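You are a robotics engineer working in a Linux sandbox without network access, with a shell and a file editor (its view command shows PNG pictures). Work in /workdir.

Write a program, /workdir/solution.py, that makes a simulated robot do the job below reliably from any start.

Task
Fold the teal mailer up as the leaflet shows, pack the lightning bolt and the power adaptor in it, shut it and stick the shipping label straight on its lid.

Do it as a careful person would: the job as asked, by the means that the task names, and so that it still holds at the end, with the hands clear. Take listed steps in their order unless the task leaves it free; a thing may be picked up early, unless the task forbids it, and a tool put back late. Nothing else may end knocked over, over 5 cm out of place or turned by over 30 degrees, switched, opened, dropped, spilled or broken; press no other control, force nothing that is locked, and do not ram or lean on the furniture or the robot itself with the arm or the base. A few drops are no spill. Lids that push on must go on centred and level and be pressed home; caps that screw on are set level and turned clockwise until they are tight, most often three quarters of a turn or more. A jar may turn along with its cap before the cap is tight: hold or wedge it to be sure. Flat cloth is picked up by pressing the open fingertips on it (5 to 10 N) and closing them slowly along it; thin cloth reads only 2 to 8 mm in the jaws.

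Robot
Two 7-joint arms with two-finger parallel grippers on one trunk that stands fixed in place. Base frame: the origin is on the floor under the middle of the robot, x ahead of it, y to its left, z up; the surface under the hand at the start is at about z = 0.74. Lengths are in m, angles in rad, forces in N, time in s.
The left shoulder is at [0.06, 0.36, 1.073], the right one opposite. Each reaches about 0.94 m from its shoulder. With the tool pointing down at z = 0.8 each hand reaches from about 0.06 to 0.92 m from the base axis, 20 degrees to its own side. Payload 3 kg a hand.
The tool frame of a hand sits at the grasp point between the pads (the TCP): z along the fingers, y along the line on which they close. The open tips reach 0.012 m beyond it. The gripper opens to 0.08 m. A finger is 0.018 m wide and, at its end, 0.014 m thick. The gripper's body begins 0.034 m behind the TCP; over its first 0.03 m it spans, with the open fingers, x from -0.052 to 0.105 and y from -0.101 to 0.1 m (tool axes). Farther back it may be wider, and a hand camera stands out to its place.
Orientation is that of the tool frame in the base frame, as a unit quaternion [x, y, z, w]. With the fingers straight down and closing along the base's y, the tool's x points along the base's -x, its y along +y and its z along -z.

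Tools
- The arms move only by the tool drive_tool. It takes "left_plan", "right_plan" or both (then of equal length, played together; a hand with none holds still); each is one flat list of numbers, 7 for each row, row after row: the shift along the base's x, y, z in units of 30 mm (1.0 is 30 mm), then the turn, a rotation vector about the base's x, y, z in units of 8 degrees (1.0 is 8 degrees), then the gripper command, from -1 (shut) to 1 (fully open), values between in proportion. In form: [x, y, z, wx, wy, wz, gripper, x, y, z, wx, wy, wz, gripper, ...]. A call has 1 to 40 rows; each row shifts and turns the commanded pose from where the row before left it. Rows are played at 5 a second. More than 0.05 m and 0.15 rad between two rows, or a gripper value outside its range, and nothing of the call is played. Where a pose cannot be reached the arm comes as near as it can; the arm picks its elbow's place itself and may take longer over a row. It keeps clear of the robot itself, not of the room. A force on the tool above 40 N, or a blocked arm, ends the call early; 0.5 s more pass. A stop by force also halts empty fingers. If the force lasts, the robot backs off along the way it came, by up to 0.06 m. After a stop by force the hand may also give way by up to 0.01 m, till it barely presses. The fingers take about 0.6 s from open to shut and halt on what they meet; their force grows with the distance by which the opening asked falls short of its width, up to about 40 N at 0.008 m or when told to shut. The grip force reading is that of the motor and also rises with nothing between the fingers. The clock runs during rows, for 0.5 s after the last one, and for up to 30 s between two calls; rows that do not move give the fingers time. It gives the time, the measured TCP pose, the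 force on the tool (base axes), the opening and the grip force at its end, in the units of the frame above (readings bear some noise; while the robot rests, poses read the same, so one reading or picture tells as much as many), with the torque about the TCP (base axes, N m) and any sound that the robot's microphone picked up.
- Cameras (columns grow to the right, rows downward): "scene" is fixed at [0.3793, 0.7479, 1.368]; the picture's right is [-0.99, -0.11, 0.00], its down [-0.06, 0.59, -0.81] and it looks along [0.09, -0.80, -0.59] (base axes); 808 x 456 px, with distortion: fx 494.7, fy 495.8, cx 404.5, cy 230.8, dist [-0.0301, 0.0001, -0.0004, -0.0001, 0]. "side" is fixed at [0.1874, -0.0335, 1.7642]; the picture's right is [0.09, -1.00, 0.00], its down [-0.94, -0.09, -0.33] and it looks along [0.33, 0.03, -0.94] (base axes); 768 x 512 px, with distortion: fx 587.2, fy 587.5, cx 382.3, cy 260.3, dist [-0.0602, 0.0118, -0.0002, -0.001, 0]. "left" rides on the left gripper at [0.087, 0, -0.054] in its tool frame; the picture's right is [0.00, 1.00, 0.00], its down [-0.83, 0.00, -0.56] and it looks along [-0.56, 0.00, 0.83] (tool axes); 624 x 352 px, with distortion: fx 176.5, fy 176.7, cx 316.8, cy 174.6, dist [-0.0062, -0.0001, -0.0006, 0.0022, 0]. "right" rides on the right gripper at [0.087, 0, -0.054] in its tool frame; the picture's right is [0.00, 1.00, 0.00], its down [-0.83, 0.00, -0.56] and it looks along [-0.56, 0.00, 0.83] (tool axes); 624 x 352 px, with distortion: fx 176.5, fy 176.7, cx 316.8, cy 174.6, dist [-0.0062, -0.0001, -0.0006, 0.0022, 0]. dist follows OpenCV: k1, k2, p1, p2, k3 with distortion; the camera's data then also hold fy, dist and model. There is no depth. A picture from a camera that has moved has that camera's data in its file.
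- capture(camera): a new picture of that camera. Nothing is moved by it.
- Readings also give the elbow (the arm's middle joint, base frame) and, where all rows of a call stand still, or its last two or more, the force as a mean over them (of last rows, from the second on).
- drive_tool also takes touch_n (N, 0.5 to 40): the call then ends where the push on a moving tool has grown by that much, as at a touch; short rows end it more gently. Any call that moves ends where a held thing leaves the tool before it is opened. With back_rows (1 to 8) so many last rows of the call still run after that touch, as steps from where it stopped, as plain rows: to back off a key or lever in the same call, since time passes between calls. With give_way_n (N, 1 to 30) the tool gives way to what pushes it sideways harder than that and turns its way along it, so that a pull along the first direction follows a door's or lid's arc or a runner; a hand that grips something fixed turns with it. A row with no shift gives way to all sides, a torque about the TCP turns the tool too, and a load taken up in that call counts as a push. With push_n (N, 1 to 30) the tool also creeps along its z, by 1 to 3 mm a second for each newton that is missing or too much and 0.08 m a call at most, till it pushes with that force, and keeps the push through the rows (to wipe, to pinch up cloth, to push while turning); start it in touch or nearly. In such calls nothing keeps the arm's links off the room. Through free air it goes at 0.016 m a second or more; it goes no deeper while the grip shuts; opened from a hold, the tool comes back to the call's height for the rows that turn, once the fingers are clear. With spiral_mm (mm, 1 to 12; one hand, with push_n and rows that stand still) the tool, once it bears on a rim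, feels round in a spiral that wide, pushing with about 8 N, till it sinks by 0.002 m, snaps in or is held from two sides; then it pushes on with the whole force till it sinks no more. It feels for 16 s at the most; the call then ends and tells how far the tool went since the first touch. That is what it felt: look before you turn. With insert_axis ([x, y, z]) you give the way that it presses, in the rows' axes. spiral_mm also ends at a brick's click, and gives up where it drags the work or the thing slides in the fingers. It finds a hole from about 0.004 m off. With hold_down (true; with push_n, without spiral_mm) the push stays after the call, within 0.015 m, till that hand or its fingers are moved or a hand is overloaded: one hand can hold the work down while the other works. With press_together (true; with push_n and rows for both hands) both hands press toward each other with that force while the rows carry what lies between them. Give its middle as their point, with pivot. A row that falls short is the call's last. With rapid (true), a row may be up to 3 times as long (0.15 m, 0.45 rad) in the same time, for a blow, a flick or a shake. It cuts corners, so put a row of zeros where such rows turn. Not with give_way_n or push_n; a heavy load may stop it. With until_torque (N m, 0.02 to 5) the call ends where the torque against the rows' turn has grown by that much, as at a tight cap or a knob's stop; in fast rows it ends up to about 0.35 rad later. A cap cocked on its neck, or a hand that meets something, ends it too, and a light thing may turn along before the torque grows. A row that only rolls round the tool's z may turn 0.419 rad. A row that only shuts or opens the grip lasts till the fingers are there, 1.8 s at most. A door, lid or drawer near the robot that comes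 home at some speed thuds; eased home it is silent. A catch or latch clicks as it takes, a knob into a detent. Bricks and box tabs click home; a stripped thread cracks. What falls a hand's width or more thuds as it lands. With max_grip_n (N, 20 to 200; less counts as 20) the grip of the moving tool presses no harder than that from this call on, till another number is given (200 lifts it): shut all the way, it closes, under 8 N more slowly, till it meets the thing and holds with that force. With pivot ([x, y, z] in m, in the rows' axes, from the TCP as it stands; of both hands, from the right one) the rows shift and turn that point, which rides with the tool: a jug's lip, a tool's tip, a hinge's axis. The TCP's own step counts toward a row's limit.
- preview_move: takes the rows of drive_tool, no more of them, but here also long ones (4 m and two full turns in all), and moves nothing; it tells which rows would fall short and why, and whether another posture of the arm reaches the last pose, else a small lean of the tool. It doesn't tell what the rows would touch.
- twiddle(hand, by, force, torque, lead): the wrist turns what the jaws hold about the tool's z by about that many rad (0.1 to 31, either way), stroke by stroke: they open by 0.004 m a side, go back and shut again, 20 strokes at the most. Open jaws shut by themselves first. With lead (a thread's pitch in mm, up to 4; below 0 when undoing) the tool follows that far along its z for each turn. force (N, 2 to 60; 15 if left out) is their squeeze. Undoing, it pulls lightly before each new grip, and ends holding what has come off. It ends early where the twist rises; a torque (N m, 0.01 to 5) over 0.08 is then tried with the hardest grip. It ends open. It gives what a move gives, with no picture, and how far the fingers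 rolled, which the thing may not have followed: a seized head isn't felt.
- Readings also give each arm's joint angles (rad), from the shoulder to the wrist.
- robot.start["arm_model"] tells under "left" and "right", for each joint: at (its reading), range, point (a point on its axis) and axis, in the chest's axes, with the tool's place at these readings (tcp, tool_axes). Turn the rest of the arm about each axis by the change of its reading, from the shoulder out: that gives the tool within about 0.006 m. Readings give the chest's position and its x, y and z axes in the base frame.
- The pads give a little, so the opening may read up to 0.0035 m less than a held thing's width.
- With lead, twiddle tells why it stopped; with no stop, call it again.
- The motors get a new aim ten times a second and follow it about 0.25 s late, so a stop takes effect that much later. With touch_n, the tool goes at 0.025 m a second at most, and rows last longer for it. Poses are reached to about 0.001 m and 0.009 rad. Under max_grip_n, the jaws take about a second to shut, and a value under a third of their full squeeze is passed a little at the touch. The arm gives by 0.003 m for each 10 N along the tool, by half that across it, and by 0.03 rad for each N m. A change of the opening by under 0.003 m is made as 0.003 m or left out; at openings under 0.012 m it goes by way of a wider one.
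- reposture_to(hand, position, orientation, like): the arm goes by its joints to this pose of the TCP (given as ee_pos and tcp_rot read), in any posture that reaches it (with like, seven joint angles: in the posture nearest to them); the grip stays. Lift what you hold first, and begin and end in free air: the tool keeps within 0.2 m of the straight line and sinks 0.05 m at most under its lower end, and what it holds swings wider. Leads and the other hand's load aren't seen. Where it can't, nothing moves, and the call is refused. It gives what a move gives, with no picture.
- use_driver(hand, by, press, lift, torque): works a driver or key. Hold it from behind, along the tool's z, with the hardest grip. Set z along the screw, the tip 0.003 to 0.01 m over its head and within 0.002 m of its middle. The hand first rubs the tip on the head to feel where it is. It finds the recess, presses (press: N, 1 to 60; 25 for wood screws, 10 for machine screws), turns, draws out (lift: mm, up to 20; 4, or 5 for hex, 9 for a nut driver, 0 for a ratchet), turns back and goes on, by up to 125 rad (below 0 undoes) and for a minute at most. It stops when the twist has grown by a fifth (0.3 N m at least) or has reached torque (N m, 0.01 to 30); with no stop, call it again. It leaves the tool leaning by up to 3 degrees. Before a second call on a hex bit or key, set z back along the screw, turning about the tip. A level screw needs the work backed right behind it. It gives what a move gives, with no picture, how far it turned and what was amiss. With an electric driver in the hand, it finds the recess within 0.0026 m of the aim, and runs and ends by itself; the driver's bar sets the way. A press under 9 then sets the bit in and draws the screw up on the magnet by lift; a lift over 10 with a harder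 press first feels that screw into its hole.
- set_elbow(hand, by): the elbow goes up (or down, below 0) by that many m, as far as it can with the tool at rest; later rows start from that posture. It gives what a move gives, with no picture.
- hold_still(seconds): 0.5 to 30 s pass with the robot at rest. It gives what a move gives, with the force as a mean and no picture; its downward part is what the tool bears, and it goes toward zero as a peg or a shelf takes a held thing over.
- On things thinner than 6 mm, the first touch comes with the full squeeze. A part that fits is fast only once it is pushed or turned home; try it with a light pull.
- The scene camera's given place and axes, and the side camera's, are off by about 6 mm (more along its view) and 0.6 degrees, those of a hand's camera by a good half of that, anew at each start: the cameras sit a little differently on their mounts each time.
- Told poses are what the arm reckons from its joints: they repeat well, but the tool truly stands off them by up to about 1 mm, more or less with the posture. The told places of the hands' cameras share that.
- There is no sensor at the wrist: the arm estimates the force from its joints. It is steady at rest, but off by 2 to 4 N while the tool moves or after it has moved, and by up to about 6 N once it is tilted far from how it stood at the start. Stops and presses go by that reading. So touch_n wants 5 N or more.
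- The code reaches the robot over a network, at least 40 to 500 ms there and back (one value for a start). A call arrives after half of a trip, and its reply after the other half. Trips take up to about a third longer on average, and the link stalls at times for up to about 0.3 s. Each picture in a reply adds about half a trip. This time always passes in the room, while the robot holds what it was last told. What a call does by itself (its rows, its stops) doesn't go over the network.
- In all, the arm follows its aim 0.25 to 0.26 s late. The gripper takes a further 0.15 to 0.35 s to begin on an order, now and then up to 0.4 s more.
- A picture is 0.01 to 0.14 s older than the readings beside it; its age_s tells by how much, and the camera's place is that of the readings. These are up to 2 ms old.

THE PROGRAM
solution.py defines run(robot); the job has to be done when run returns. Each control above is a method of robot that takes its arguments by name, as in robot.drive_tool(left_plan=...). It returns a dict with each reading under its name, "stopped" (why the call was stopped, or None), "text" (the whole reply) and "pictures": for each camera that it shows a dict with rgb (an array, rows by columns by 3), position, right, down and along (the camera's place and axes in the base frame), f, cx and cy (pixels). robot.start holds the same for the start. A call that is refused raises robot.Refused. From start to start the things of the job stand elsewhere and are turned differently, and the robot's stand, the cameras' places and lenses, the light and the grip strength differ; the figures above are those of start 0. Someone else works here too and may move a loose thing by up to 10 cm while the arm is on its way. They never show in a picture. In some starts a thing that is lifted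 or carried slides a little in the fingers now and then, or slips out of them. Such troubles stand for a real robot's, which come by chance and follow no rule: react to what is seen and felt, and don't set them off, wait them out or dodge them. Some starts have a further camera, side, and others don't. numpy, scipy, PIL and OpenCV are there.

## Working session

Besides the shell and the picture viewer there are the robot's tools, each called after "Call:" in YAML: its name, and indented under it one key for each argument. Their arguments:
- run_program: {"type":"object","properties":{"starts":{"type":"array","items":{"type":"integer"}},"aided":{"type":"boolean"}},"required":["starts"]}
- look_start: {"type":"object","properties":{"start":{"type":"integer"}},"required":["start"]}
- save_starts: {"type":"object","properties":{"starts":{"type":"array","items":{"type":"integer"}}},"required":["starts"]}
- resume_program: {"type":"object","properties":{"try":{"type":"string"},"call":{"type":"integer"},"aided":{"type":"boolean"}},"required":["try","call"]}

Start 0 reads:
clock: 0.0
left_ee_pos: [0.4722, 0.2486, 1.0472]
left_tcp_rot: [0.0, 1.0, 0.0, 0.0]
left_contact_force: [0.0, 0.0, 0.0]
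left_moment: [0.0, 0.0, 0.0]
left_grip_width: 0.0802
left_grip_force: 0.1
left_joint angles: [0.115, -0.339, 0.143, 2.494, 0.058, 0.984, 0.218]
left_elbow: [0.031, 0.3522, 1.3981]
right_ee_pos: [0.4984, -0.1549, 0.9808]
right_tcp_rot: [0.0, 1.0, 0.0, 0.0]
right_contact_force: [0.0, 0.0, 0.0]
right_moment: [0.0, 0.0, 0.0]
right_grip_width: 0.0802
right_grip_force: 0.1
right_joint angles: [0.356, -0.065, 0.082, 2.4, 0.007, 0.808, 0.433]
right_elbow: [0.1151, -0.332, 1.394]
chest position: [0.0, 0.0, 1.0731]
chest axes: [[1.0, -0.0002, 0.0], [0.0002, 1.0, 0.0], [0.0, 0.0, 1.0]]
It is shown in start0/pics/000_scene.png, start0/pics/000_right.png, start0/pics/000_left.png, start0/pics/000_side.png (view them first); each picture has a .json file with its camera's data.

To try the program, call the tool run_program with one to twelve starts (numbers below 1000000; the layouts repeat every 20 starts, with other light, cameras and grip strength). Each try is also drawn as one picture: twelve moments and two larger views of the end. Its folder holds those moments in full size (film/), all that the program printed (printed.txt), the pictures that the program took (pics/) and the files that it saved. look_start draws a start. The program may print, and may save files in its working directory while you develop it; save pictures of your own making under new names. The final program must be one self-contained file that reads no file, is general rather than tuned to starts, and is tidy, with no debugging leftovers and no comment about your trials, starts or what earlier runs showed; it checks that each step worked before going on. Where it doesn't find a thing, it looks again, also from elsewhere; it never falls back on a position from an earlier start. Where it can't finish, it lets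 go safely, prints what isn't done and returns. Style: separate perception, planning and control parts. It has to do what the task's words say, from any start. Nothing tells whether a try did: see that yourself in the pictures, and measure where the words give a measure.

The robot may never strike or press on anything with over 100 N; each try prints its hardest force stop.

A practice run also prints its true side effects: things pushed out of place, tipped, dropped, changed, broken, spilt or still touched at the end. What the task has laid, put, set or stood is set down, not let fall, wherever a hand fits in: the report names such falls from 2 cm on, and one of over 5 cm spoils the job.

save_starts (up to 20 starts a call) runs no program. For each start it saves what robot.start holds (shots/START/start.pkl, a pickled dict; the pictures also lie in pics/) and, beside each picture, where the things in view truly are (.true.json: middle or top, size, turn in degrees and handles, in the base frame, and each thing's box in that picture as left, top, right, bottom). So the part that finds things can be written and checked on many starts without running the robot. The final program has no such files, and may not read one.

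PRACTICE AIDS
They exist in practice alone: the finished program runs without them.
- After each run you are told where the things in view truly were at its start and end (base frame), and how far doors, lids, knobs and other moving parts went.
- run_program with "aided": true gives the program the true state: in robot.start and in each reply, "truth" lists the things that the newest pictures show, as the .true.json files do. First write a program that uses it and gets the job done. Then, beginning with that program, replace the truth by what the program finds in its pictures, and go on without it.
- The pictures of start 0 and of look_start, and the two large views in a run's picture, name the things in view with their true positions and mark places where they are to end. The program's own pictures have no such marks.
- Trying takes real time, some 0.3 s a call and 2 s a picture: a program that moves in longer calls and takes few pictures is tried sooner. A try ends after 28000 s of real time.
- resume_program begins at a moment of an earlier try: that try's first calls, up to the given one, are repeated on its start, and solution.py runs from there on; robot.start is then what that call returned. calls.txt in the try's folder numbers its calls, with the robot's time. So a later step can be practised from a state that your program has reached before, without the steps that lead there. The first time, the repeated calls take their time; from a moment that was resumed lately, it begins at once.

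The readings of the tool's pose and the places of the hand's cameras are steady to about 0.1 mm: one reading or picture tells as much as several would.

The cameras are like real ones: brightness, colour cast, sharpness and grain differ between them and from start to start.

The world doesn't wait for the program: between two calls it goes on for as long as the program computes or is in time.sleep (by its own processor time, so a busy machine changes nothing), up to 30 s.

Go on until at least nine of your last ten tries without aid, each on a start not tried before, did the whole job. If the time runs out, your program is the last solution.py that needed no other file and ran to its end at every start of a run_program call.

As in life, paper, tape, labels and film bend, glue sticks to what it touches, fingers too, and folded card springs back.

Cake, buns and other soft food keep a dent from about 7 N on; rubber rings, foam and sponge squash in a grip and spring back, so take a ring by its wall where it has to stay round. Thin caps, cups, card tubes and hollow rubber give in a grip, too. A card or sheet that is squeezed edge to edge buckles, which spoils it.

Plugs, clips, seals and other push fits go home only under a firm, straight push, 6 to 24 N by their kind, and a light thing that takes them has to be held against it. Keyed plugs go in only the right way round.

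```bash
cd /workdir; ls -laR . | head -50; nproc; free -g; python3 -c "import numpy, scipy, cv2, PIL; print(numpy.__version__, scipy.__version__, cv2.__version__)"; pip list 2>/dev/null
```

```text
.:
total 16
drwxr-xr-x  4 agent agent 4096 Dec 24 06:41 .
drwxr-xr-x 22 root  root  4096 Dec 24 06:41 ..
drwxr-xr-x  2 agent agent 4096 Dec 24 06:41 pics
drwxr-xr-x  3 agent agent 4096 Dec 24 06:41 start0

./pics:
total 8
drwxr-xr-x 2 agent agent 4096 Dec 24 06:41 .
drwxr-xr-x 4 agent agent 4096 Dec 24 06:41 ..

./start0:
total 12
drwxr-xr-x 3 agent agent 4096 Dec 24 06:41 .
drwxr-xr-x 4 agent agent 4096 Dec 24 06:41 ..
drwxr-xr-x 2 agent agent 4096 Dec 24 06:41 pics

./start0/pics:
total 1712
drwxr-xr-x 2 agent agent   4096 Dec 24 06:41 .
drwxr-xr-x 3 agent agent   4096 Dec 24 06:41 ..
-rw-r--r-- 1 agent agent    276 Jan  1  1970 000_left.json
-rw-r--r-- 1 agent agent 328413 Jan  1  1970 000_left.png
-rw-r--r-- 1 agent agent    277 Jan  1  1970 000_right.json
-rw-r--r-- 1 agent agent 331247 Jan  1  1970 000_right.png
-rw-r--r-- 1 agent agent    278 Jan  1  1970 000_scene.json
-rw-r--r-- 1 agent agent 527080 Jan  1  1970 000_scene.png
-rw-r--r-- 1 agent agent    276 Jan  1  1970 000_side.json
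-rw-r--r-- 1 agent agent 534653 Jan  1  1970 000_side.png
2
               total        used        free      shared  buff/cache   available
Mem:               3           0           3           0           0           3
Swap:              0           0           0
2.3.5 1.16.1 4.12.0
```

View /workdir/start0/pics/000_scene.png

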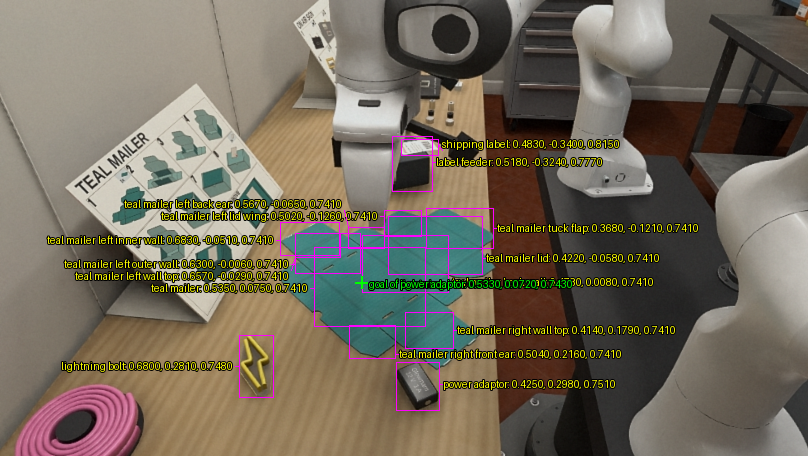

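View /workdir/start0/pics/000_side.png

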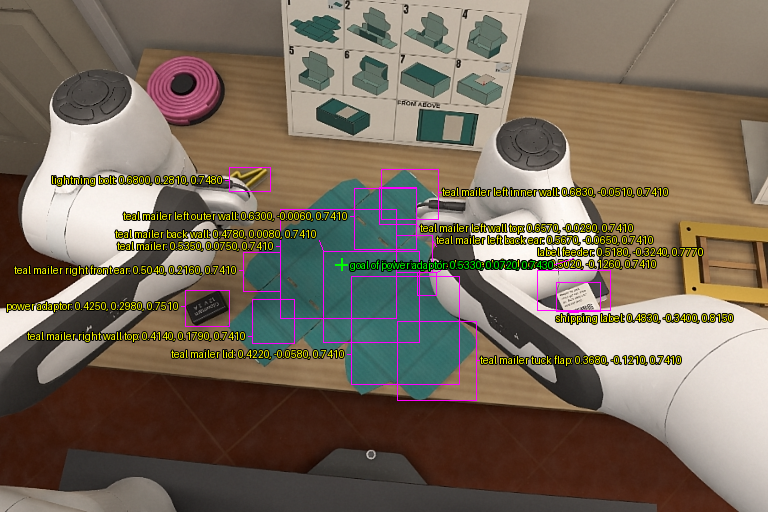

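View /workdir/start0/pics/000_left.png

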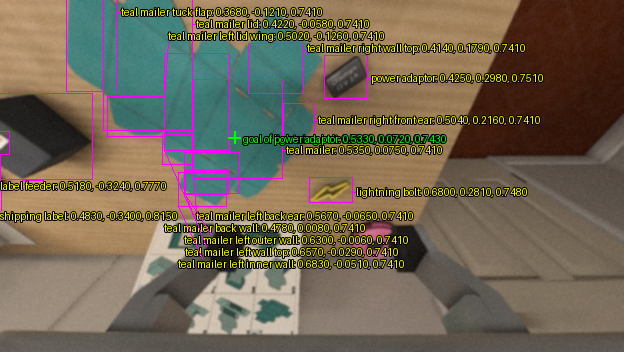

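View /workdir/start0/pics/000_right.png

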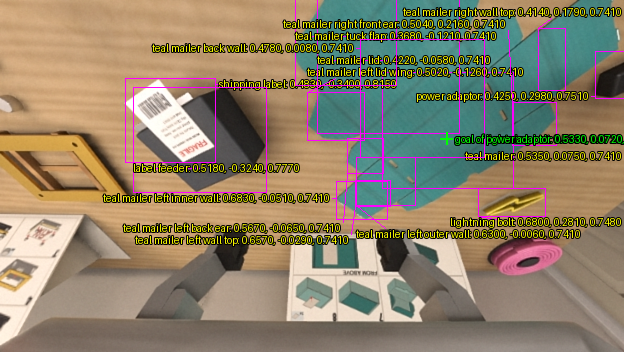

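Call:
save_starts:
  starts: [0,1,2,3,4,5,6,7,8,9,10,11,12,13,14,15,16,17,18,19]

```text
shots/0: start.pkl, pics/000_scene.true.json, pics/000_right.true.json, pics/000_left.true.json, pics/000_side.true.json
shots/1: start.pkl, pics/000_scene.true.json, pics/000_right.true.json, pics/000_left.true.json, pics/000_side.true.json
shots/2: start.pkl, pics/000_scene.true.json, pics/000_right.true.json, pics/000_left.true.json, pics/000_side.true.json
shots/3: start.pkl, pics/000_scene.true.json, pics/000_right.true.json, pics/000_left.true.json, pics/000_side.true.json
shots/4: start.pkl, pics/000_scene.true.json, pics/000_right.true.json, pics/000_left.true.json, pics/000_side.true.json
shots/5: start.pkl, pics/000_scene.true.json, pics/000_right.true.json, pics/000_left.true.json, pics/000_side.true.json
shots/6: start.pkl, pics/000_scene.true.json, pics/000_right.true.json, pics/000_left.true.json, pics/000_side.true.json
shots/7: start.pkl, pics/000_scene.true.json, pics/000_right.true.json, pics/000_left.true.json, pics/000_side.true.json
shots/8: start.pkl, pics/000_scene.true.json, pics/000_right.true.json, pics/000_left.true.json, pics/000_side.true.json
shots/9: start.pkl, pics/000_scene.true.json, pics/000_right.true.json, pics/000_left.true.json, pics/000_side.true.json
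shots/10: start.pkl, pics/000_scene.true.json, pics/000_right.true.json, pics/000_left.true.json, pics/000_side.true.json
shots/11: start.pkl, pics/000_scene.true.json, pics/000_right.true.json, pics/000_left.true.json, pics/000_side.true.json
shots/12: start.pkl, pics/000_scene.true.json, pics/000_right.true.json, pics/000_left.true.json, pics/000_side.true.json
shots/13: start.pkl, pics/000_scene.true.json, pics/000_right.true.json, pics/000_left.true.json, pics/000_side.true.json
shots/14: start.pkl, pics/000_scene.true.json, pics/000_right.true.json, pics/000_left.true.json, pics/000_side.true.json
shots/15: start.pkl, pics/000_scene.true.json, pics/000_right.true.json, pics/000_left.true.json, pics/000_side.true.json
shots/16: start.pkl, pics/000_scene.true.json, pics/000_right.true.json, pics/000_left.true.json, pics/000_side.true.json
shots/17: start.pkl, pics/000_scene.true.json, pics/000_right.true.json, pics/000_left.true.json, pics/000_side.true.json
shots/18: start.pkl, pics/000_scene.true.json, pics/000_right.true.json, pics/000_left.true.json, pics/000_side.true.json
shots/19: start.pkl, pics/000_scene.true.json, pics/000_right.true.json, pics/000_left.true.json, pics/000_side.true.json
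```

```bash
cd /workdir; cat start0/pics/*.json; ls -R shots | head -40
```

```text
{"position": [0.3848, 0.2479, 1.1016], "right": [0.0005, 1.0, -0.0013], "down": [0.8273, 0.0003, 0.5617], "along": [0.5617, -0.0014, -0.8274], "f": 176.5, "cx": 316.8, "cy": 174.6, "fy": 176.7, "dist": [-0.0062, -0.0001, -0.0006, 0.0022, 0], "model": "radial", "age_s": 0.031}{"position": [0.4114, -0.1559, 1.0344], "right": [-0.0003, 1.0, -0.0018], "down": [0.8271, 0.0012, 0.5621], "along": [0.5621, -0.0013, -0.8271], "f": 176.5, "cx": 316.8, "cy": 174.6, "fy": 176.7, "dist": [-0.0062, -0.0001, -0.0006, 0.0022, 0], "model": "radial", "age_s": 0.05}{"position": [0.3793, 0.7479, 1.368], "right": [-0.9944, -0.1056, 0.0], "down": [-0.0626, 0.5894, -0.8054], "along": [0.0851, -0.8009, -0.5928], "f": 494.7, "cx": 404.5, "cy": 230.8, "fy": 495.8, "dist": [-0.0301, 0.0001, -0.0004, -0.0001, 0], "model": "radial", "age_s": 0.045}{"position": [0.1874, -0.0335, 1.7642], "right": [0.0919, -0.9958, 0.0], "down": [-0.939, -0.0866, -0.3327], "along": [0.3313, 0.0306, -0.943], "f": 587.2, "cx": 382.3, "cy": 260.3, "fy": 587.5, "dist": [-0.0602, 0.0118, -0.0002, -0.001, 0], "model": "radial", "age_s": 0.057}shots:
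0
1
10
11
12
13
14
15
16
17
18
19
2
3
4
5
6
7
8
9

shots/0:
pics
start.pkl

shots/0/pics:
000_left.json
000_left.png
000_left.true.json
000_right.json
000_right.png
000_right.true.json
000_scene.json
000_scene.png
000_scene.true.json
000_side.json
000_side.png
000_side.true.json
```

```bash
cd /workdir; cat shots/0/pics/000_side.true.json; echo; python3 -c "
import pickle
d=pickle.load(open('shots/0/start.pkl','rb'))
for k,v in d.items():
    if k=='pictures':
        print(k,{c:{kk:(vv if kk!='rgb' else vv.shape) for kk,vv in p.items()} for c,p in v.items()})
    else: print(k,v)
"
```

```text
{"time_s": 0.0, "things": [{"name": "teal mailer", "centre": [0.535, 0.075, 0.741], "size": [0.186, 0.113, 0.003], "yaw": 140.0, "tilt": 0, "foot_top_z": [0.74, 0.743], "box": [280, 209, 396, 318]}, {"name": "lightning bolt", "centre": [0.68, 0.281, 0.748], "size": [0.12, 0.05, 0.017], "yaw": 112.0, "tilt": 0, "foot_top_z": [0.74, 0.757], "box": [229, 167, 270, 191]}, {"name": "teal mailer inside", "top": [0.533, 0.072, 0.743], "size": [0.142, 0.086], "yaw": 140.0}, {"name": "power adaptor", "centre": [0.425, 0.298, 0.751], "size": [0.066, 0.038, 0.022], "yaw": 123.0, "tilt": 0, "foot_top_z": [0.74, 0.762], "box": [185, 290, 229, 326]}, {"name": "shipping label", "centre": [0.483, -0.34, 0.815], "size": [0.06, 0.09, 0.0], "yaw": -65.0, "tilt": 0, "foot_top_z": [0.814, 0.816], "box": [556, 282, 600, 311]}, {"name": "teal mailer left lid wing", "centre": [0.502, -0.126, 0.741], "handles": [[0.512, -0.15, 0.741]], "moves": "turns", "axis": [-0.65, -0.76, 0.0], "pivot": [0.486, -0.11, 0.741], "now": 0.0, "shut_open": [90.0, 0.0], "box": [417, 272, 436, 295]}, {"name": "label feeder", "centre": [0.518, -0.324, 0.777], "size": [0.12, 0.118, 0.075], "yaw": -65.0, "tilt": 0, "foot_top_z":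 [0.74, 0.815], "box": [537, 270, 610, 310]}, {"name": "teal mailer left back ear", "centre": [0.567, -0.065, 0.741], "handles": [[0.584, -0.075, 0.741]], "moves": "turns", "axis": [-0.65, -0.76, 0.0], "pivot": [0.546, -0.051, 0.741], "now": 0.0, "shut_open": [90.0, 0.0], "box": [396, 235, 432, 272]}, {"name": "teal mailer lid", "centre": [0.422, -0.058, 0.741], "moves": "turns", "axis": [-0.76, 0.65, 0.0], "pivot": [0.458, -0.016, 0.741], "now": -0.0, "shut_open": [90.0, 0.0], "box": [351, 276, 459, 384]}, {"name": "teal mailer tuck flap", "centre": [0.368, -0.121, 0.741], "handles": [[0.355, -0.136, 0.741]], "moves": "turns", "axis": [-0.76, 0.65, 0.0], "pivot": [0.387, -0.099, 0.741], "now": -0.0, "shut_open": [90.0, 0.0], "box": [397, 321, 476, 400]}, {"name": "teal mailer back wall", "centre": [0.478, 0.008, 0.741], "moves": "turns", "axis": [-0.76, 0.65, 0.0], "pivot": [0.499, 0.032, 0.741], "now": -0.0, "shut_open": [90.0, 0.0], "box": [323, 251, 419, 342]}, {"name": "teal mailer right front ear", "centre": [0.504, 0.216, 0.741], "handles": [[0.487, 0.225, 0.741]], "moves": "turns", "axis": [0.65, 0.76, 0.0], "pivot": [0.525, 0.201, 0.741], "now": -0.0, "shut_open": [90.0, 0.0], "box": [243, 252, 280, 291]}, {"name": "teal mailer left outer wall", "centre": [0.63, -0.006, 0.741], "moves": "turns", "axis": [-0.65, -0.76, 0.0], "pivot": [0.606, 0.014, 0.741], "now": -0.0, "shut_open": [90.0, 0.0], "box": [354, 188, 416, 249]}, {"name": "teal mailer left wall top", "centre": [0.657, -0.029, 0.741], "moves": "turns", "axis": [-0.65, -0.76, 0.0], "pivot": [0.654, -0.026, 0.741], "now": 0.0, "shut_open": [90.0, 0.0], "box": [379, 187, 416, 224]}, {"name": "teal mailer right wall top", "centre": [0.414, 0.179, 0.741], "moves": "turns", "axis": [0.65, 0.76, 0.0], "pivot":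 [0.416, 0.177, 0.741], "now": 0.0, "shut_open": [90.0, 0.0], "box": [252, 299, 294, 343]}, {"name": "teal mailer left inner wall", "centre": [0.683, -0.051, 0.741], "handles": [[0.701, -0.066, 0.741]], "moves": "turns", "axis": [-0.65, -0.76, 0.0], "pivot": [0.659, -0.031, 0.741], "now": 0.0, "shut_open": [90.0, 0.0], "box": [381, 169, 438, 219]}]}
stopped None
text clock: 0.0
left_ee_pos: [0.4722, 0.2486, 1.0472]
left_tcp_rot: [0.0, 1.0, 0.0, 0.0]
left_contact_force: [0.0, 0.0, 0.0]
left_moment: [0.0, 0.0, 0.0]
left_grip_width: 0.0802
left_grip_force: 0.1
left_joint angles: [0.115, -0.339, 0.143, 2.494, 0.058, 0.984, 0.218]
left_elbow: [0.031, 0.3522, 1.3981]
right_ee_pos: [0.4984, -0.1549, 0.9808]
right_tcp_rot: [0.0, 1.0, 0.0, 0.0]
right_contact_force: [0.0, 0.0, 0.0]
right_moment: [0.0, 0.0, 0.0]
right_grip_width: 0.0802
right_grip_force: 0.1
right_joint angles: [0.356, -0.065, 0.082, 2.4, 0.007, 0.808, 0.433]
right_elbow: [0.1151, -0.332, 1.394]
chest position: [0.0, 0.0, 1.0731]
chest axes: [[1.0, -0.0002, 0.0], [0.0002, 1.0, 0.0], [0.0, 0.0, 1.0]]
clock 0.0
left_ee_pos [0.4722, 0.2486, 1.0472]
left_tcp_rot [0.0, 1.0, 0.0, 0.0]
left_contact_force [0.0, 0.0, 0.0]
left_moment [0.0, 0.0, 0.0]
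left_grip_width 0.0802
left_grip_force 0.1
left_joint angles [0.115, -0.339, 0.143, 2.494, 0.058, 0.984, 0.218]
left_elbow [0.031, 0.3522, 1.3981]
right_ee_pos [0.4984, -0.1549, 0.9808]
right_tcp_rot [0.0, 1.0, 0.0, 0.0]
right_contact_force [0.0, 0.0, 0.0]
right_moment [0.0, 0.0, 0.0]
right_grip_width 0.0802
right_grip_force 0.1
right_joint angles [0.356, -0.065, 0.082, 2.4, 0.007, 0.808, 0.433]
right_elbow [0.1151, -0.332, 1.394]
chest position [0.0, 0.0, 1.0731]
chest axes [[1.0, -0.0002, 0.0], [0.0002, 1.0, 0.0], [0.0, 0.0, 1.0]]
pictures {'scene': {'position': array([0.3793, 0.7479, 1.368 ]), 'right': array([-0.9944, -0.1056,  0.    ]), 'down': array([-0.0626,  0.5894, -0.8054]), 'along': array([ 0.0851, -0.8009, -0.5928]), 'f': 494.7, 'cx': 404.5, 'cy': 230.8, 'fy': 495.8, 'dist': array([-0.0301,  0.0001, -0.0004, -0.0001,  0.    ]), 'model': 'radial', 'age_s': 0.045, 'rgb': (456, 808, 3)}, 'right': {'position': array([ 0.4114, -0.1559,  1.0344]), 'right': array([-3.0e-04,  1.0e+00, -1.8e-03]), 'down': array([0.8271, 0.0012, 0.5621]), 'along': array([ 0.5621, -0.0013, -0.8271]), 'f': 176.5, 'cx': 316.8, 'cy': 174.6, 'fy': 176.7, 'dist': array([-0.0062, -0.0001, -0.0006,  0.0022,  0.    ]), 'model': 'radial', 'age_s': 0.05, 'rgb': (352, 624, 3)}, 'left': {'position': array([0.3848, 0.2479, 1.1016]), 'right': array([ 5.0e-04,  1.0e+00, -1.3e-03]), 'down': array([8.273e-01, 3.000e-04, 5.617e-01]), 'along': array([ 0.5617, -0.0014, -0.8274]), 'f': 176.5, 'cx': 316.8, 'cy': 174.6, 'fy': 176.7, 'dist': array([-0.0062, -0.0001, -0.0006,  0.0022,  0.    ]), 'model': 'radial', 'age_s': 0.031, 'rgb': (352, 624, 3)}, 'side': {'position': array([ 0.1874, -0.0335,  1.7642]), 'right': array([ 0.0919, -0.9958,  0.    ]), 'down': array([-0.939 , -0.0866, -0.3327]), 'along': array([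 0.3313,  0.0306, -0.943 ]), 'f': 587.2, 'cx': 382.3, 'cy': 260.3, 'fy': 587.5, 'dist': array([-0.0602,  0.0118, -0.0002, -0.001 ,  0.    ]), 'model': 'radial', 'age_s': 0.057, 'rgb': (512, 768, 3)}}
arm_model {'left': {'at': [0.11537, -0.33947, 0.14259, 2.4939, 0.05707, 0.98471, 0.21764], 'range': [[-2.86234, 2.86234], [-1.72788, 1.72788], [-2.86234, 2.86234], [0.10472, 3.03687], [-2.86234, 2.86234], [-0.57596, 3.12414], [-3.64774, 2.07694]], 'point': [[0.06, 0.36, 0.0], [0.06, 0.36, 0.0], [-0.0445, 0.3721, 0.298], [0.0306, 0.3516, 0.3252], [0.3864, 0.2678, 0.1813], [0.3864, 0.2678, 0.1813], [0.4723, 0.2488, 0.0743]], 'axis': [[0.0, 0.0, -1.0], [0.1151, 0.9934, 0.0], [0.3307, -0.0383, -0.943], [0.247, 0.9679, 0.0473], [-0.8132, 0.1805, 0.5532], [0.2166, 0.9763, -0.0002], [0.0002, 0.0002, 1.0]], 'slides': [False, False, False, False, False, False, False], 'tcp': [0.4723, 0.2488, -0.0257], 'tool_axes': [[-1.0, 0.0006, 0.0002], [0.0006, 1.0, -0.0001], [-0.0002, -0.0002, -1.0]]}, 'right': {'at': [0.35622, -0.06528, 0.08116, 2.3993, 0.00698, 0.80774, 0.43232], 'range': [[-2.86234, 2.86234], [-1.72788, 1.72788], [-2.86234, 2.86234], [0.10472, 3.03687], [-2.86234, 2.86234], [-0.57596, 3.12414], [-3.64774, 2.07694]], 'point': [[0.06, -0.36, 0.0], [0.06, -0.36, 0.0], [0.0407, -0.3672, 0.3153], [0.1152, -0.3323, 0.3207], [0.4187, -0.1916, 0.1148], [0.4187, -0.1916, 0.1148], [0.4986, -0.1548, 0.0078]], 'axis': [[0.0, 0.0, 1.0], [-0.3488, 0.9372, 0.0], [-0.0611, -0.0228, 0.9979], [-0.4235, 0.9059, -0.0053], [0.6561, 0.3027, -0.6914], [-0.4192, 0.9079, -0.0003], [-0.0001, -0.0004, -1.0]], 'slides': [False, False, False, False, False, False, False], 'tcp': [0.4986, -0.1548, -0.0922], 'tool_axes': [[-1.0, -0.0002, 0.0001], [-0.0002, 1.0, -0.0004], [-0.0001, -0.0004, -1.0]]}}
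```

View /workdir/shots/0/pics/000_side.png

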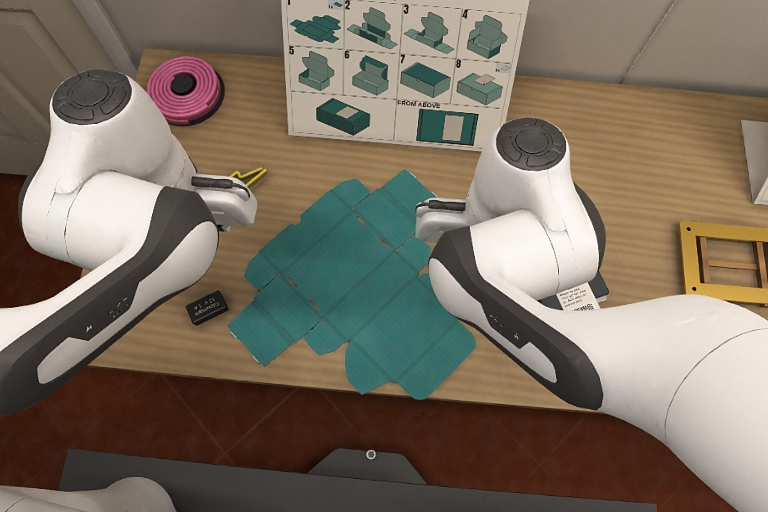

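```bash
cd /workdir; mkdir -p tools view; cat > tools/summ.py <<'E'
import json,glob,pickle,os
import numpy as np
for s in range(20):
    th={}
    for f in glob.glob(f'shots/{s}/pics/*.true.json'):
        for t in json.load(open(f))['things']: th[t['name']]=t
    d=pickle.load(open(f'shots/{s}/start.pkl','rb'))
    print(s,list(d['pictures']),d['left_ee_pos'],d['right_ee_pos'],d['chest position'],np.round(d['pictures']['scene']['position'],2))
    for n,t in th.items():
        if 'moves' in t: continue
        print('   ',n,t.get('centre',t.get('top')),t['size'],t['yaw'],t.get('foot_top_z'))
E
python3 tools/summ.py
cat > tools/mont.py <<'E'
import sys,cv2,numpy as np
def mont(files,out,cols=3,w=640):
    ims=[]
    for f in files:
        im=cv2.imread(f) if isinstance(f,str) else f
        if im is None: continue
        im=cv2.resize(im,(w,int(im.shape[0]*w/im.shape[1])),interpolation=cv2.INTER_AREA if im.shape[1]>w else cv2.INTER_CUBIC)
        if isinstance(f,str): cv2.putText(im,f[-28:],(4,14),0,0.45,(0,255,255),1)
        ims.append(im)
    h=max(i.shape[0] for i in ims)
    ims=[np.pad(i,((0,h-i.shape[0]),(0,0),(0,0))) for i in ims]
    while len(ims)%cols: ims.append(np.zeros_like(ims[0]))
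    cv2.imwrite(out,np.vstack([np.hstack(ims[i:i+cols]) for i in range(0,len(ims),cols)]))
if __name__=='__main__':
    mont(sys.argv[4:],sys.argv[1],int(sys.argv[2]),int(sys.argv[3]))
E
python3 tools/mont.py view/m.png 4 480 $(for i in $(seq 0 19); do echo shots/$i/pics/000_scene.png; done)
```

```text
0 ['scene', 'right', 'left', 'side'] [0.4722, 0.2486, 1.0472] [0.4984, -0.1549, 0.9808] [0.0, 0.0, 1.0731] [0.38 0.75 1.37]
    teal mailer [0.535, 0.075, 0.741] [0.186, 0.113, 0.003] 140.0 [0.74, 0.743]
    lightning bolt [0.68, 0.281, 0.748] [0.12, 0.05, 0.017] 112.0 [0.74, 0.757]
    teal mailer inside [0.533, 0.072, 0.743] [0.142, 0.086] 140.0 None
    power adaptor [0.425, 0.298, 0.751] [0.066, 0.038, 0.022] 123.0 [0.74, 0.762]
    shipping label [0.483, -0.34, 0.815] [0.06, 0.09, 0.0] -65.0 [0.814, 0.816]
    label feeder [0.518, -0.324, 0.777] [0.12, 0.118, 0.075] -65.0 [0.74, 0.815]
1 ['scene', 'right', 'left', 'side'] [0.4699, 0.3916, 1.0586] [0.4821, -0.0536, 1.0219] [-0.0002, -0.0002, 1.0732] [ 0.19 -0.93  1.54]
    teal mailer [0.474, 0.033, 0.741] [0.186, 0.113, 0.003] -25.0 [0.74, 0.743]
    lightning bolt [0.658, 0.397, 0.748] [0.12, 0.05, 0.017] 82.0 [0.74, 0.757]
    teal mailer inside [0.476, 0.037, 0.743] [0.142, 0.086] -25.0 None
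    power adaptor [0.483, 0.386, 0.751] [0.066, 0.038, 0.022] -124.0 [0.74, 0.762]
    shipping label [0.607, -0.252, 0.815] [0.06, 0.09, 0.0] -61.0 [0.814, 0.816]
    label feeder [0.641, -0.234, 0.777] [0.12, 0.118, 0.075] -61.0 [0.74, 0.815]
2 ['scene', 'right', 'left', 'side'] [0.6069, 0.2261, 1.0317] [0.439, -0.2824, 0.9881] [0.0001, -0.0001, 1.073] [ 0.09 -1.09  1.54]
    teal mailer [0.487, -0.149, 0.741] [0.186, 0.113, 0.003] 17.0 [0.74, 0.743]
    lightning bolt [0.503, 0.276, 0.748] [0.12, 0.05, 0.017] 108.0 [0.74, 0.757]
    teal mailer inside [0.486, -0.145, 0.743] [0.142, 0.086] 17.0 None
    power adaptor [0.32, 0.276, 0.751] [0.066, 0.038, 0.022] -129.0 [0.74, 0.762]
    shipping label [0.508, -0.395, 0.815] [0.06, 0.09, 0.0] -90.0 [0.814, 0.816]
    label feeder [0.546, -0.395, 0.777] [0.12, 0.118, 0.075] -90.0 [0.74, 0.815]
3 ['scene', 'right', 'left', 'side'] [0.465, 0.2588, 1.0022] [0.546, -0.1804, 1.0042] [-0.0, -0.0, 1.073] [-0.09  1.16  2.01]
    teal mailer [0.5, -0.037, 0.741] [0.186, 0.113, 0.003] -86.0 [0.74, 0.743]
    lightning bolt [0.563, 0.415, 0.748] [0.12, 0.05, 0.017] -150.0 [0.74, 0.757]
    teal mailer inside [0.504, -0.036, 0.743] [0.142, 0.086] -86.0 None
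    power adaptor [0.621, 0.285, 0.751] [0.066, 0.038, 0.022] -62.0 [0.74, 0.762]
    shipping label [0.695, -0.324, 0.815] [0.06, 0.09, 0.0] -112.0 [0.814, 0.816]
4 ['scene', 'right', 'left', 'side'] [0.6441, 0.2463, 1.0609] [0.6207, -0.2598, 0.9895] [-0.0001, -0.0001, 1.073] [0.07 0.58 1.4 ]
    teal mailer [0.519, 0.004, 0.741] [0.186, 0.113, 0.003] -118.0 [0.74, 0.743]
    lightning bolt [0.448, 0.271, 0.748] [0.12, 0.05, 0.017] -100.0 [0.74, 0.757]
    teal mailer inside [0.522, 0.002, 0.743] [0.142, 0.086] -118.0 None
    power adaptor [0.548, 0.219, 0.751] [0.066, 0.038, 0.022] 58.0 [0.74, 0.762]
    shipping label [0.689, -0.424, 0.815] [0.06, 0.09, 0.0] -84.0 [0.814, 0.816]
    label feeder [0.727, -0.42, 0.777] [0.12, 0.118, 0.075] -84.0 [0.74, 0.815]
5 ['scene', 'right', 'left', 'side'] [0.5186, 0.2334, 1.0002] [0.5621, -0.2499, 1.0167] [0.0001, 0.0, 1.0732] [0.96 0.39 1.62]
    teal mailer [0.54, -0.007, 0.741] [0.186, 0.113, 0.003] -116.0 [0.74, 0.743]
    lightning bolt [0.521, 0.299, 0.748] [0.12, 0.05, 0.017] -13.0 [0.74, 0.757]
    teal mailer inside [0.543, -0.009, 0.743] [0.142, 0.086] -116.0 None
    power adaptor [0.666, 0.254, 0.751] [0.066, 0.038, 0.022] -8.0 [0.74, 0.762]
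    shipping label [0.763, -0.259, 0.815] [0.06, 0.09, 0.0] -127.0 [0.814, 0.816]
    label feeder [0.794, -0.282, 0.777] [0.12, 0.118, 0.075] -127.0 [0.74, 0.815]
6 ['scene', 'right', 'left', 'side'] [0.5373, 0.2248, 0.9843] [0.5894, -0.1602, 1.0825] [0.0002, 0.0001, 1.0729] [ 0.16 -0.93  1.56]
    teal mailer [0.457, -0.013, 0.741] [0.186, 0.113, 0.003] -78.0 [0.74, 0.743]
    lightning bolt [0.744, 0.174, 0.748] [0.12, 0.05, 0.017] 7.0 [0.74, 0.757]
    teal mailer inside [0.461, -0.013, 0.743] [0.142, 0.086] -78.0 None
    power adaptor [0.574, 0.371, 0.751] [0.066, 0.038, 0.022] 39.0 [0.74, 0.762]
    shipping label [0.643, -0.276, 0.815] [0.06, 0.09, 0.0] -94.0 [0.814, 0.816]
    label feeder [0.681, -0.279, 0.777] [0.12, 0.118, 0.075] -94.0 [0.74, 0.815]
7 ['scene', 'right', 'left', 'side'] [0.4572, 0.3706, 1.0024] [0.5198, -0.029, 1.0193] [0.0001, -0.0001, 1.073] [-0.07  1.11  2.06]
    teal mailer [0.513, 0.171, 0.741] [0.186, 0.113, 0.003] -54.0 [0.74, 0.743]
    lightning bolt [0.641, 0.442, 0.748] [0.12, 0.05, 0.017] -56.0 [0.74, 0.757]
    teal mailer inside [0.516, 0.173, 0.743] [0.142, 0.086] -54.0 None
    power adaptor [0.487, 0.374, 0.751] [0.066, 0.038, 0.022] -126.0 [0.74, 0.762]
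    shipping label [0.555, -0.231, 0.815] [0.06, 0.09, 0.0] -89.0 [0.814, 0.816]
8 ['scene', 'right', 'left', 'side'] [0.392, 0.3315, 1.0557] [0.6392, -0.1736, 1.0156] [0.0002, 0.0002, 1.073] [-0.01  1.04  1.54]
    teal mailer [0.462, 0.11, 0.741] [0.186, 0.113, 0.003] -95.0 [0.74, 0.743]
    lightning bolt [0.675, 0.304, 0.748] [0.12, 0.05, 0.017] -46.0 [0.74, 0.757]
    teal mailer inside [0.466, 0.109, 0.743] [0.142, 0.086] -95.0 None
    power adaptor [0.378, 0.355, 0.751] [0.066, 0.038, 0.022] -34.0 [0.74, 0.762]
    shipping label [0.628, -0.293, 0.815] [0.06, 0.09, 0.0] -60.0 [0.814, 0.816]
    label feeder [0.661, -0.274, 0.777] [0.12, 0.118, 0.075] -60.0 [0.74, 0.815]
9 ['scene', 'right', 'left', 'side'] [0.5076, 0.4418, 0.9966] [0.5492, -0.1419, 1.0533] [0.0, 0.0, 1.0731] [-0.02  0.67  1.32]
    teal mailer [0.474, 0.078, 0.741] [0.186, 0.113, 0.003] -106.0 [0.74, 0.743]
    lightning bolt [0.694, 0.335, 0.748] [0.12, 0.05, 0.017] -28.0 [0.74, 0.757]
    teal mailer inside [0.478, 0.076, 0.743] [0.142, 0.086] -106.0 None
    power adaptor [0.455, 0.388, 0.751] [0.066, 0.038, 0.022] 0.0 [0.74, 0.762]
    shipping label [0.652, -0.192, 0.815] [0.06, 0.09, 0.0] -104.0 [0.814, 0.816]
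    label feeder [0.689, -0.201, 0.777] [0.12, 0.118, 0.075] -104.0 [0.74, 0.815]
10 ['scene', 'right', 'left', 'side'] [0.4829, 0.3096, 0.9933] [0.5825, -0.1111, 1.0469] [-0.0001, -0.0001, 1.0731] [ 0.3  -0.71  1.39]
    teal mailer [0.324, 0.005, 0.741] [0.186, 0.113, 0.003] -91.0 [0.74, 0.743]
    lightning bolt [0.31, 0.346, 0.748] [0.12, 0.05, 0.017] -87.0 [0.74, 0.757]
    teal mailer inside [0.328, 0.005, 0.743] [0.142, 0.086] -91.0 None
    power adaptor [0.51, 0.253, 0.751] [0.066, 0.038, 0.022] -113.0 [0.74, 0.762]
    shipping label [0.478, -0.296, 0.815] [0.06, 0.09, 0.0] -114.0 [0.814, 0.816]
    mailer leaflet [0.776, -0.063, 0.873] [0.42, 0.193, 0.265] -89.0 [0.74, 1.005]
    label feeder [0.512, -0.311, 0.777] [0.12, 0.118, 0.075] -114.0 [0.74, 0.815]
11 ['scene', 'right', 'left', 'side'] [0.5989, 0.2977, 1.081] [0.6263, -0.1572, 1.0026] [-0.0, -0.0, 1.0731] [0.06 0.57 1.44]
    teal mailer [0.566, 0.016, 0.741] [0.186, 0.113, 0.003] -128.0 [0.74, 0.743]
    lightning bolt [0.692, 0.363, 0.748] [0.12, 0.05, 0.017] -76.0 [0.74, 0.757]
    teal mailer inside [0.569, 0.014, 0.743] [0.142, 0.086] -128.0 None
    power adaptor [0.497, 0.277, 0.751] [0.066, 0.038, 0.022] 5.0 [0.74, 0.762]
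    shipping label [0.604, -0.387, 0.815] [0.06, 0.09, 0.0] -77.0 [0.814, 0.816]
    label feeder [0.641, -0.379, 0.777] [0.12, 0.118, 0.075] -77.0 [0.74, 0.815]
12 ['scene', 'right', 'left', 'side'] [0.4715, 0.2845, 1.0377] [0.5022, -0.1434, 1.0034] [-0.0, 0.0001, 1.0731] [0.45 0.84 1.35]
    teal mailer [0.636, -0.005, 0.741] [0.186, 0.113, 0.003] 157.0 [0.74, 0.743]
    lightning bolt [0.575, 0.421, 0.748] [0.12, 0.05, 0.017] 95.0 [0.74, 0.757]
    teal mailer inside [0.634, -0.009, 0.743] [0.142, 0.086] 157.0 None
    power adaptor [0.778, 0.179, 0.751] [0.066, 0.038, 0.022] 23.0 [0.74, 0.762]
    shipping label [0.658, -0.345, 0.815] [0.06, 0.09, 0.0] -90.0 [0.814, 0.816]
13 ['scene', 'right', 'left', 'side'] [0.58, 0.2423, 1.0384] [0.5595, -0.2755, 1.0632] [-0.0002, 0.0003, 1.073] [0.07 0.6  1.37]
    teal mailer [0.335, -0.046, 0.741] [0.186, 0.113, 0.003] -76.0 [0.74, 0.743]
    lightning bolt [0.588, 0.245, 0.748] [0.12, 0.05, 0.017] 178.0 [0.74, 0.757]
    teal mailer inside [0.339, -0.045, 0.743] [0.142, 0.086] -76.0 None
    power adaptor [0.417, 0.265, 0.751] [0.066, 0.038, 0.022] 141.0 [0.74, 0.762]
    shipping label [0.457, -0.395, 0.815] [0.06, 0.09, 0.0] -69.0 [0.814, 0.816]
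    label feeder [0.492, -0.381, 0.777] [0.12, 0.118, 0.075] -69.0 [0.74, 0.815]
    pink neon reel [0.775, 0.33, 0.758] [0.156, 0.156, 0.036] 12.0 [0.74, 0.776]
14 ['scene', 'right', 'left', 'side'] [0.6344, 0.2085, 1.0081] [0.4646, -0.2411, 1.0241] [-0.0002, 0.0001, 1.073] [0.43 0.55 1.52]
    teal mailer [0.344, -0.038, 0.741] [0.186, 0.113, 0.003] -87.0 [0.74, 0.743]
    lightning bolt [0.399, 0.246, 0.748] [0.12, 0.05, 0.017] 169.0 [0.74, 0.757]
    teal mailer inside [0.348, -0.038, 0.743] [0.142, 0.086] -87.0 None
    power adaptor [0.559, 0.179, 0.751] [0.066, 0.038, 0.022] -84.0 [0.74, 0.762]
    shipping label [0.541, -0.337, 0.815] [0.06, 0.09, 0.0] -114.0 [0.814, 0.816]
    label feeder [0.576, -0.353, 0.777] [0.12, 0.118, 0.075] -114.0 [0.74, 0.815]
    pink neon reel [0.825, 0.28, 0.758] [0.156, 0.156, 0.036] 12.0 [0.74, 0.776]
15 ['scene', 'right', 'left', 'side'] [0.5579, 0.2672, 1.024] [0.6235, -0.17, 1.0845] [0.0001, -0.0, 1.0728] [ 0.21 -0.79  1.79]
    teal mailer [0.54, 0.119, 0.741] [0.186, 0.113, 0.003] -104.0 [0.74, 0.743]
    lightning bolt [0.76, 0.286, 0.748] [0.12, 0.05, 0.017] 38.0 [0.74, 0.757]
    teal mailer inside [0.544, 0.118, 0.743] [0.142, 0.086] -104.0 None
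    power adaptor [0.825, 0.162, 0.751] [0.066, 0.038, 0.022] 58.0 [0.74, 0.762]
    shipping label [0.676, -0.284, 0.815] [0.06, 0.09, 0.0] -84.0 [0.814, 0.816]
    label feeder [0.713, -0.28, 0.777] [0.12, 0.118, 0.075] -84.0 [0.74, 0.815]
16 ['scene', 'right', 'left', 'side'] [0.6223, 0.2917, 1.0404] [0.5657, -0.2094, 1.0814] [0.0001, 0.0, 1.0732] [ 0.28 -0.75  1.37]
    teal mailer [0.423, 0.002, 0.741] [0.186, 0.113, 0.003] -82.0 [0.74, 0.743]
    lightning bolt [0.537, 0.267, 0.748] [0.12, 0.05, 0.017] -145.0 [0.74, 0.757]
    teal mailer inside [0.427, 0.002, 0.743] [0.142, 0.086] -82.0 None
    power adaptor [0.549, 0.404, 0.751] [0.066, 0.038, 0.022] 160.0 [0.74, 0.762]
    shipping label [0.602, -0.355, 0.815] [0.06, 0.09, 0.0] -65.0 [0.814, 0.816]
    label feeder [0.637, -0.339, 0.777] [0.12, 0.118, 0.075] -65.0 [0.74, 0.815]
    pink neon reel [0.875, 0.38, 0.758] [0.156, 0.156, 0.036] 12.0 [0.74, 0.776]
17 ['scene', 'right', 'left', 'side'] [0.5231, 0.3855, 0.9964] [0.6112, -0.1156, 1.0563] [0.0002, 0.0, 1.0732] [0.07 0.72 1.51]
    teal mailer [0.439, 0.071, 0.741] [0.186, 0.113, 0.003] -49.0 [0.74, 0.743]
    lightning bolt [0.438, 0.399, 0.748] [0.12, 0.05, 0.017] -108.0 [0.74, 0.757]
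    teal mailer inside [0.442, 0.074, 0.743] [0.142, 0.086] -49.0 None
    power adaptor [0.325, 0.44, 0.751] [0.066, 0.038, 0.022] 154.0 [0.74, 0.762]
    shipping label [0.464, -0.241, 0.815] [0.06, 0.09, 0.0] -62.0 [0.814, 0.816]
    label feeder [0.497, -0.224, 0.777] [0.12, 0.118, 0.075] -62.0 [0.74, 0.815]
18 ['scene', 'right', 'left', 'side'] [0.4568, 0.2866, 1.0383] [0.533, -0.2068, 1.0707] [-0.0001, -0.0, 1.0731] [-0.46  1.36  2.22]
    teal mailer [0.549, -0.008, 0.741] [0.186, 0.113, 0.003] -61.0 [0.74, 0.743]
    lightning bolt [0.799, 0.331, 0.748] [0.12, 0.05, 0.017] -48.0 [0.74, 0.757]
    teal mailer inside [0.553, -0.006, 0.743] [0.142, 0.086] -61.0 None
    power adaptor [0.525, 0.327, 0.751] [0.066, 0.038, 0.022] -128.0 [0.74, 0.762]
    shipping label [0.655, -0.295, 0.815] [0.06, 0.09, 0.0] -76.0 [0.814, 0.816]
    label feeder [0.692, -0.285, 0.777] [0.12, 0.118, 0.075] -76.0 [0.74, 0.815]
19 ['scene', 'right', 'left', 'side'] [0.606, 0.2738, 0.9768] [0.5935, -0.2022, 1.0322] [-0.0002, -0.0, 1.073] [-0.09 -1.75  1.97]
    teal mailer [0.592, -0.034, 0.741] [0.186, 0.113, 0.003] 7.0 [0.74, 0.743]
    lightning bolt [0.719, 0.385, 0.748] [0.12, 0.05, 0.017] 137.0 [0.74, 0.757]
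    teal mailer inside [0.591, -0.03, 0.743] [0.142, 0.086] 7.0 None
    power adaptor [0.45, 0.338, 0.751] [0.066, 0.038, 0.022] -143.0 [0.74, 0.762]
    shipping label [0.608, -0.345, 0.815] [0.06, 0.09, 0.0] -90.0 [0.814, 0.816]
    label feeder [0.646, -0.345, 0.777] [0.12, 0.118, 0.075] -90.0 [0.74, 0.815]
```

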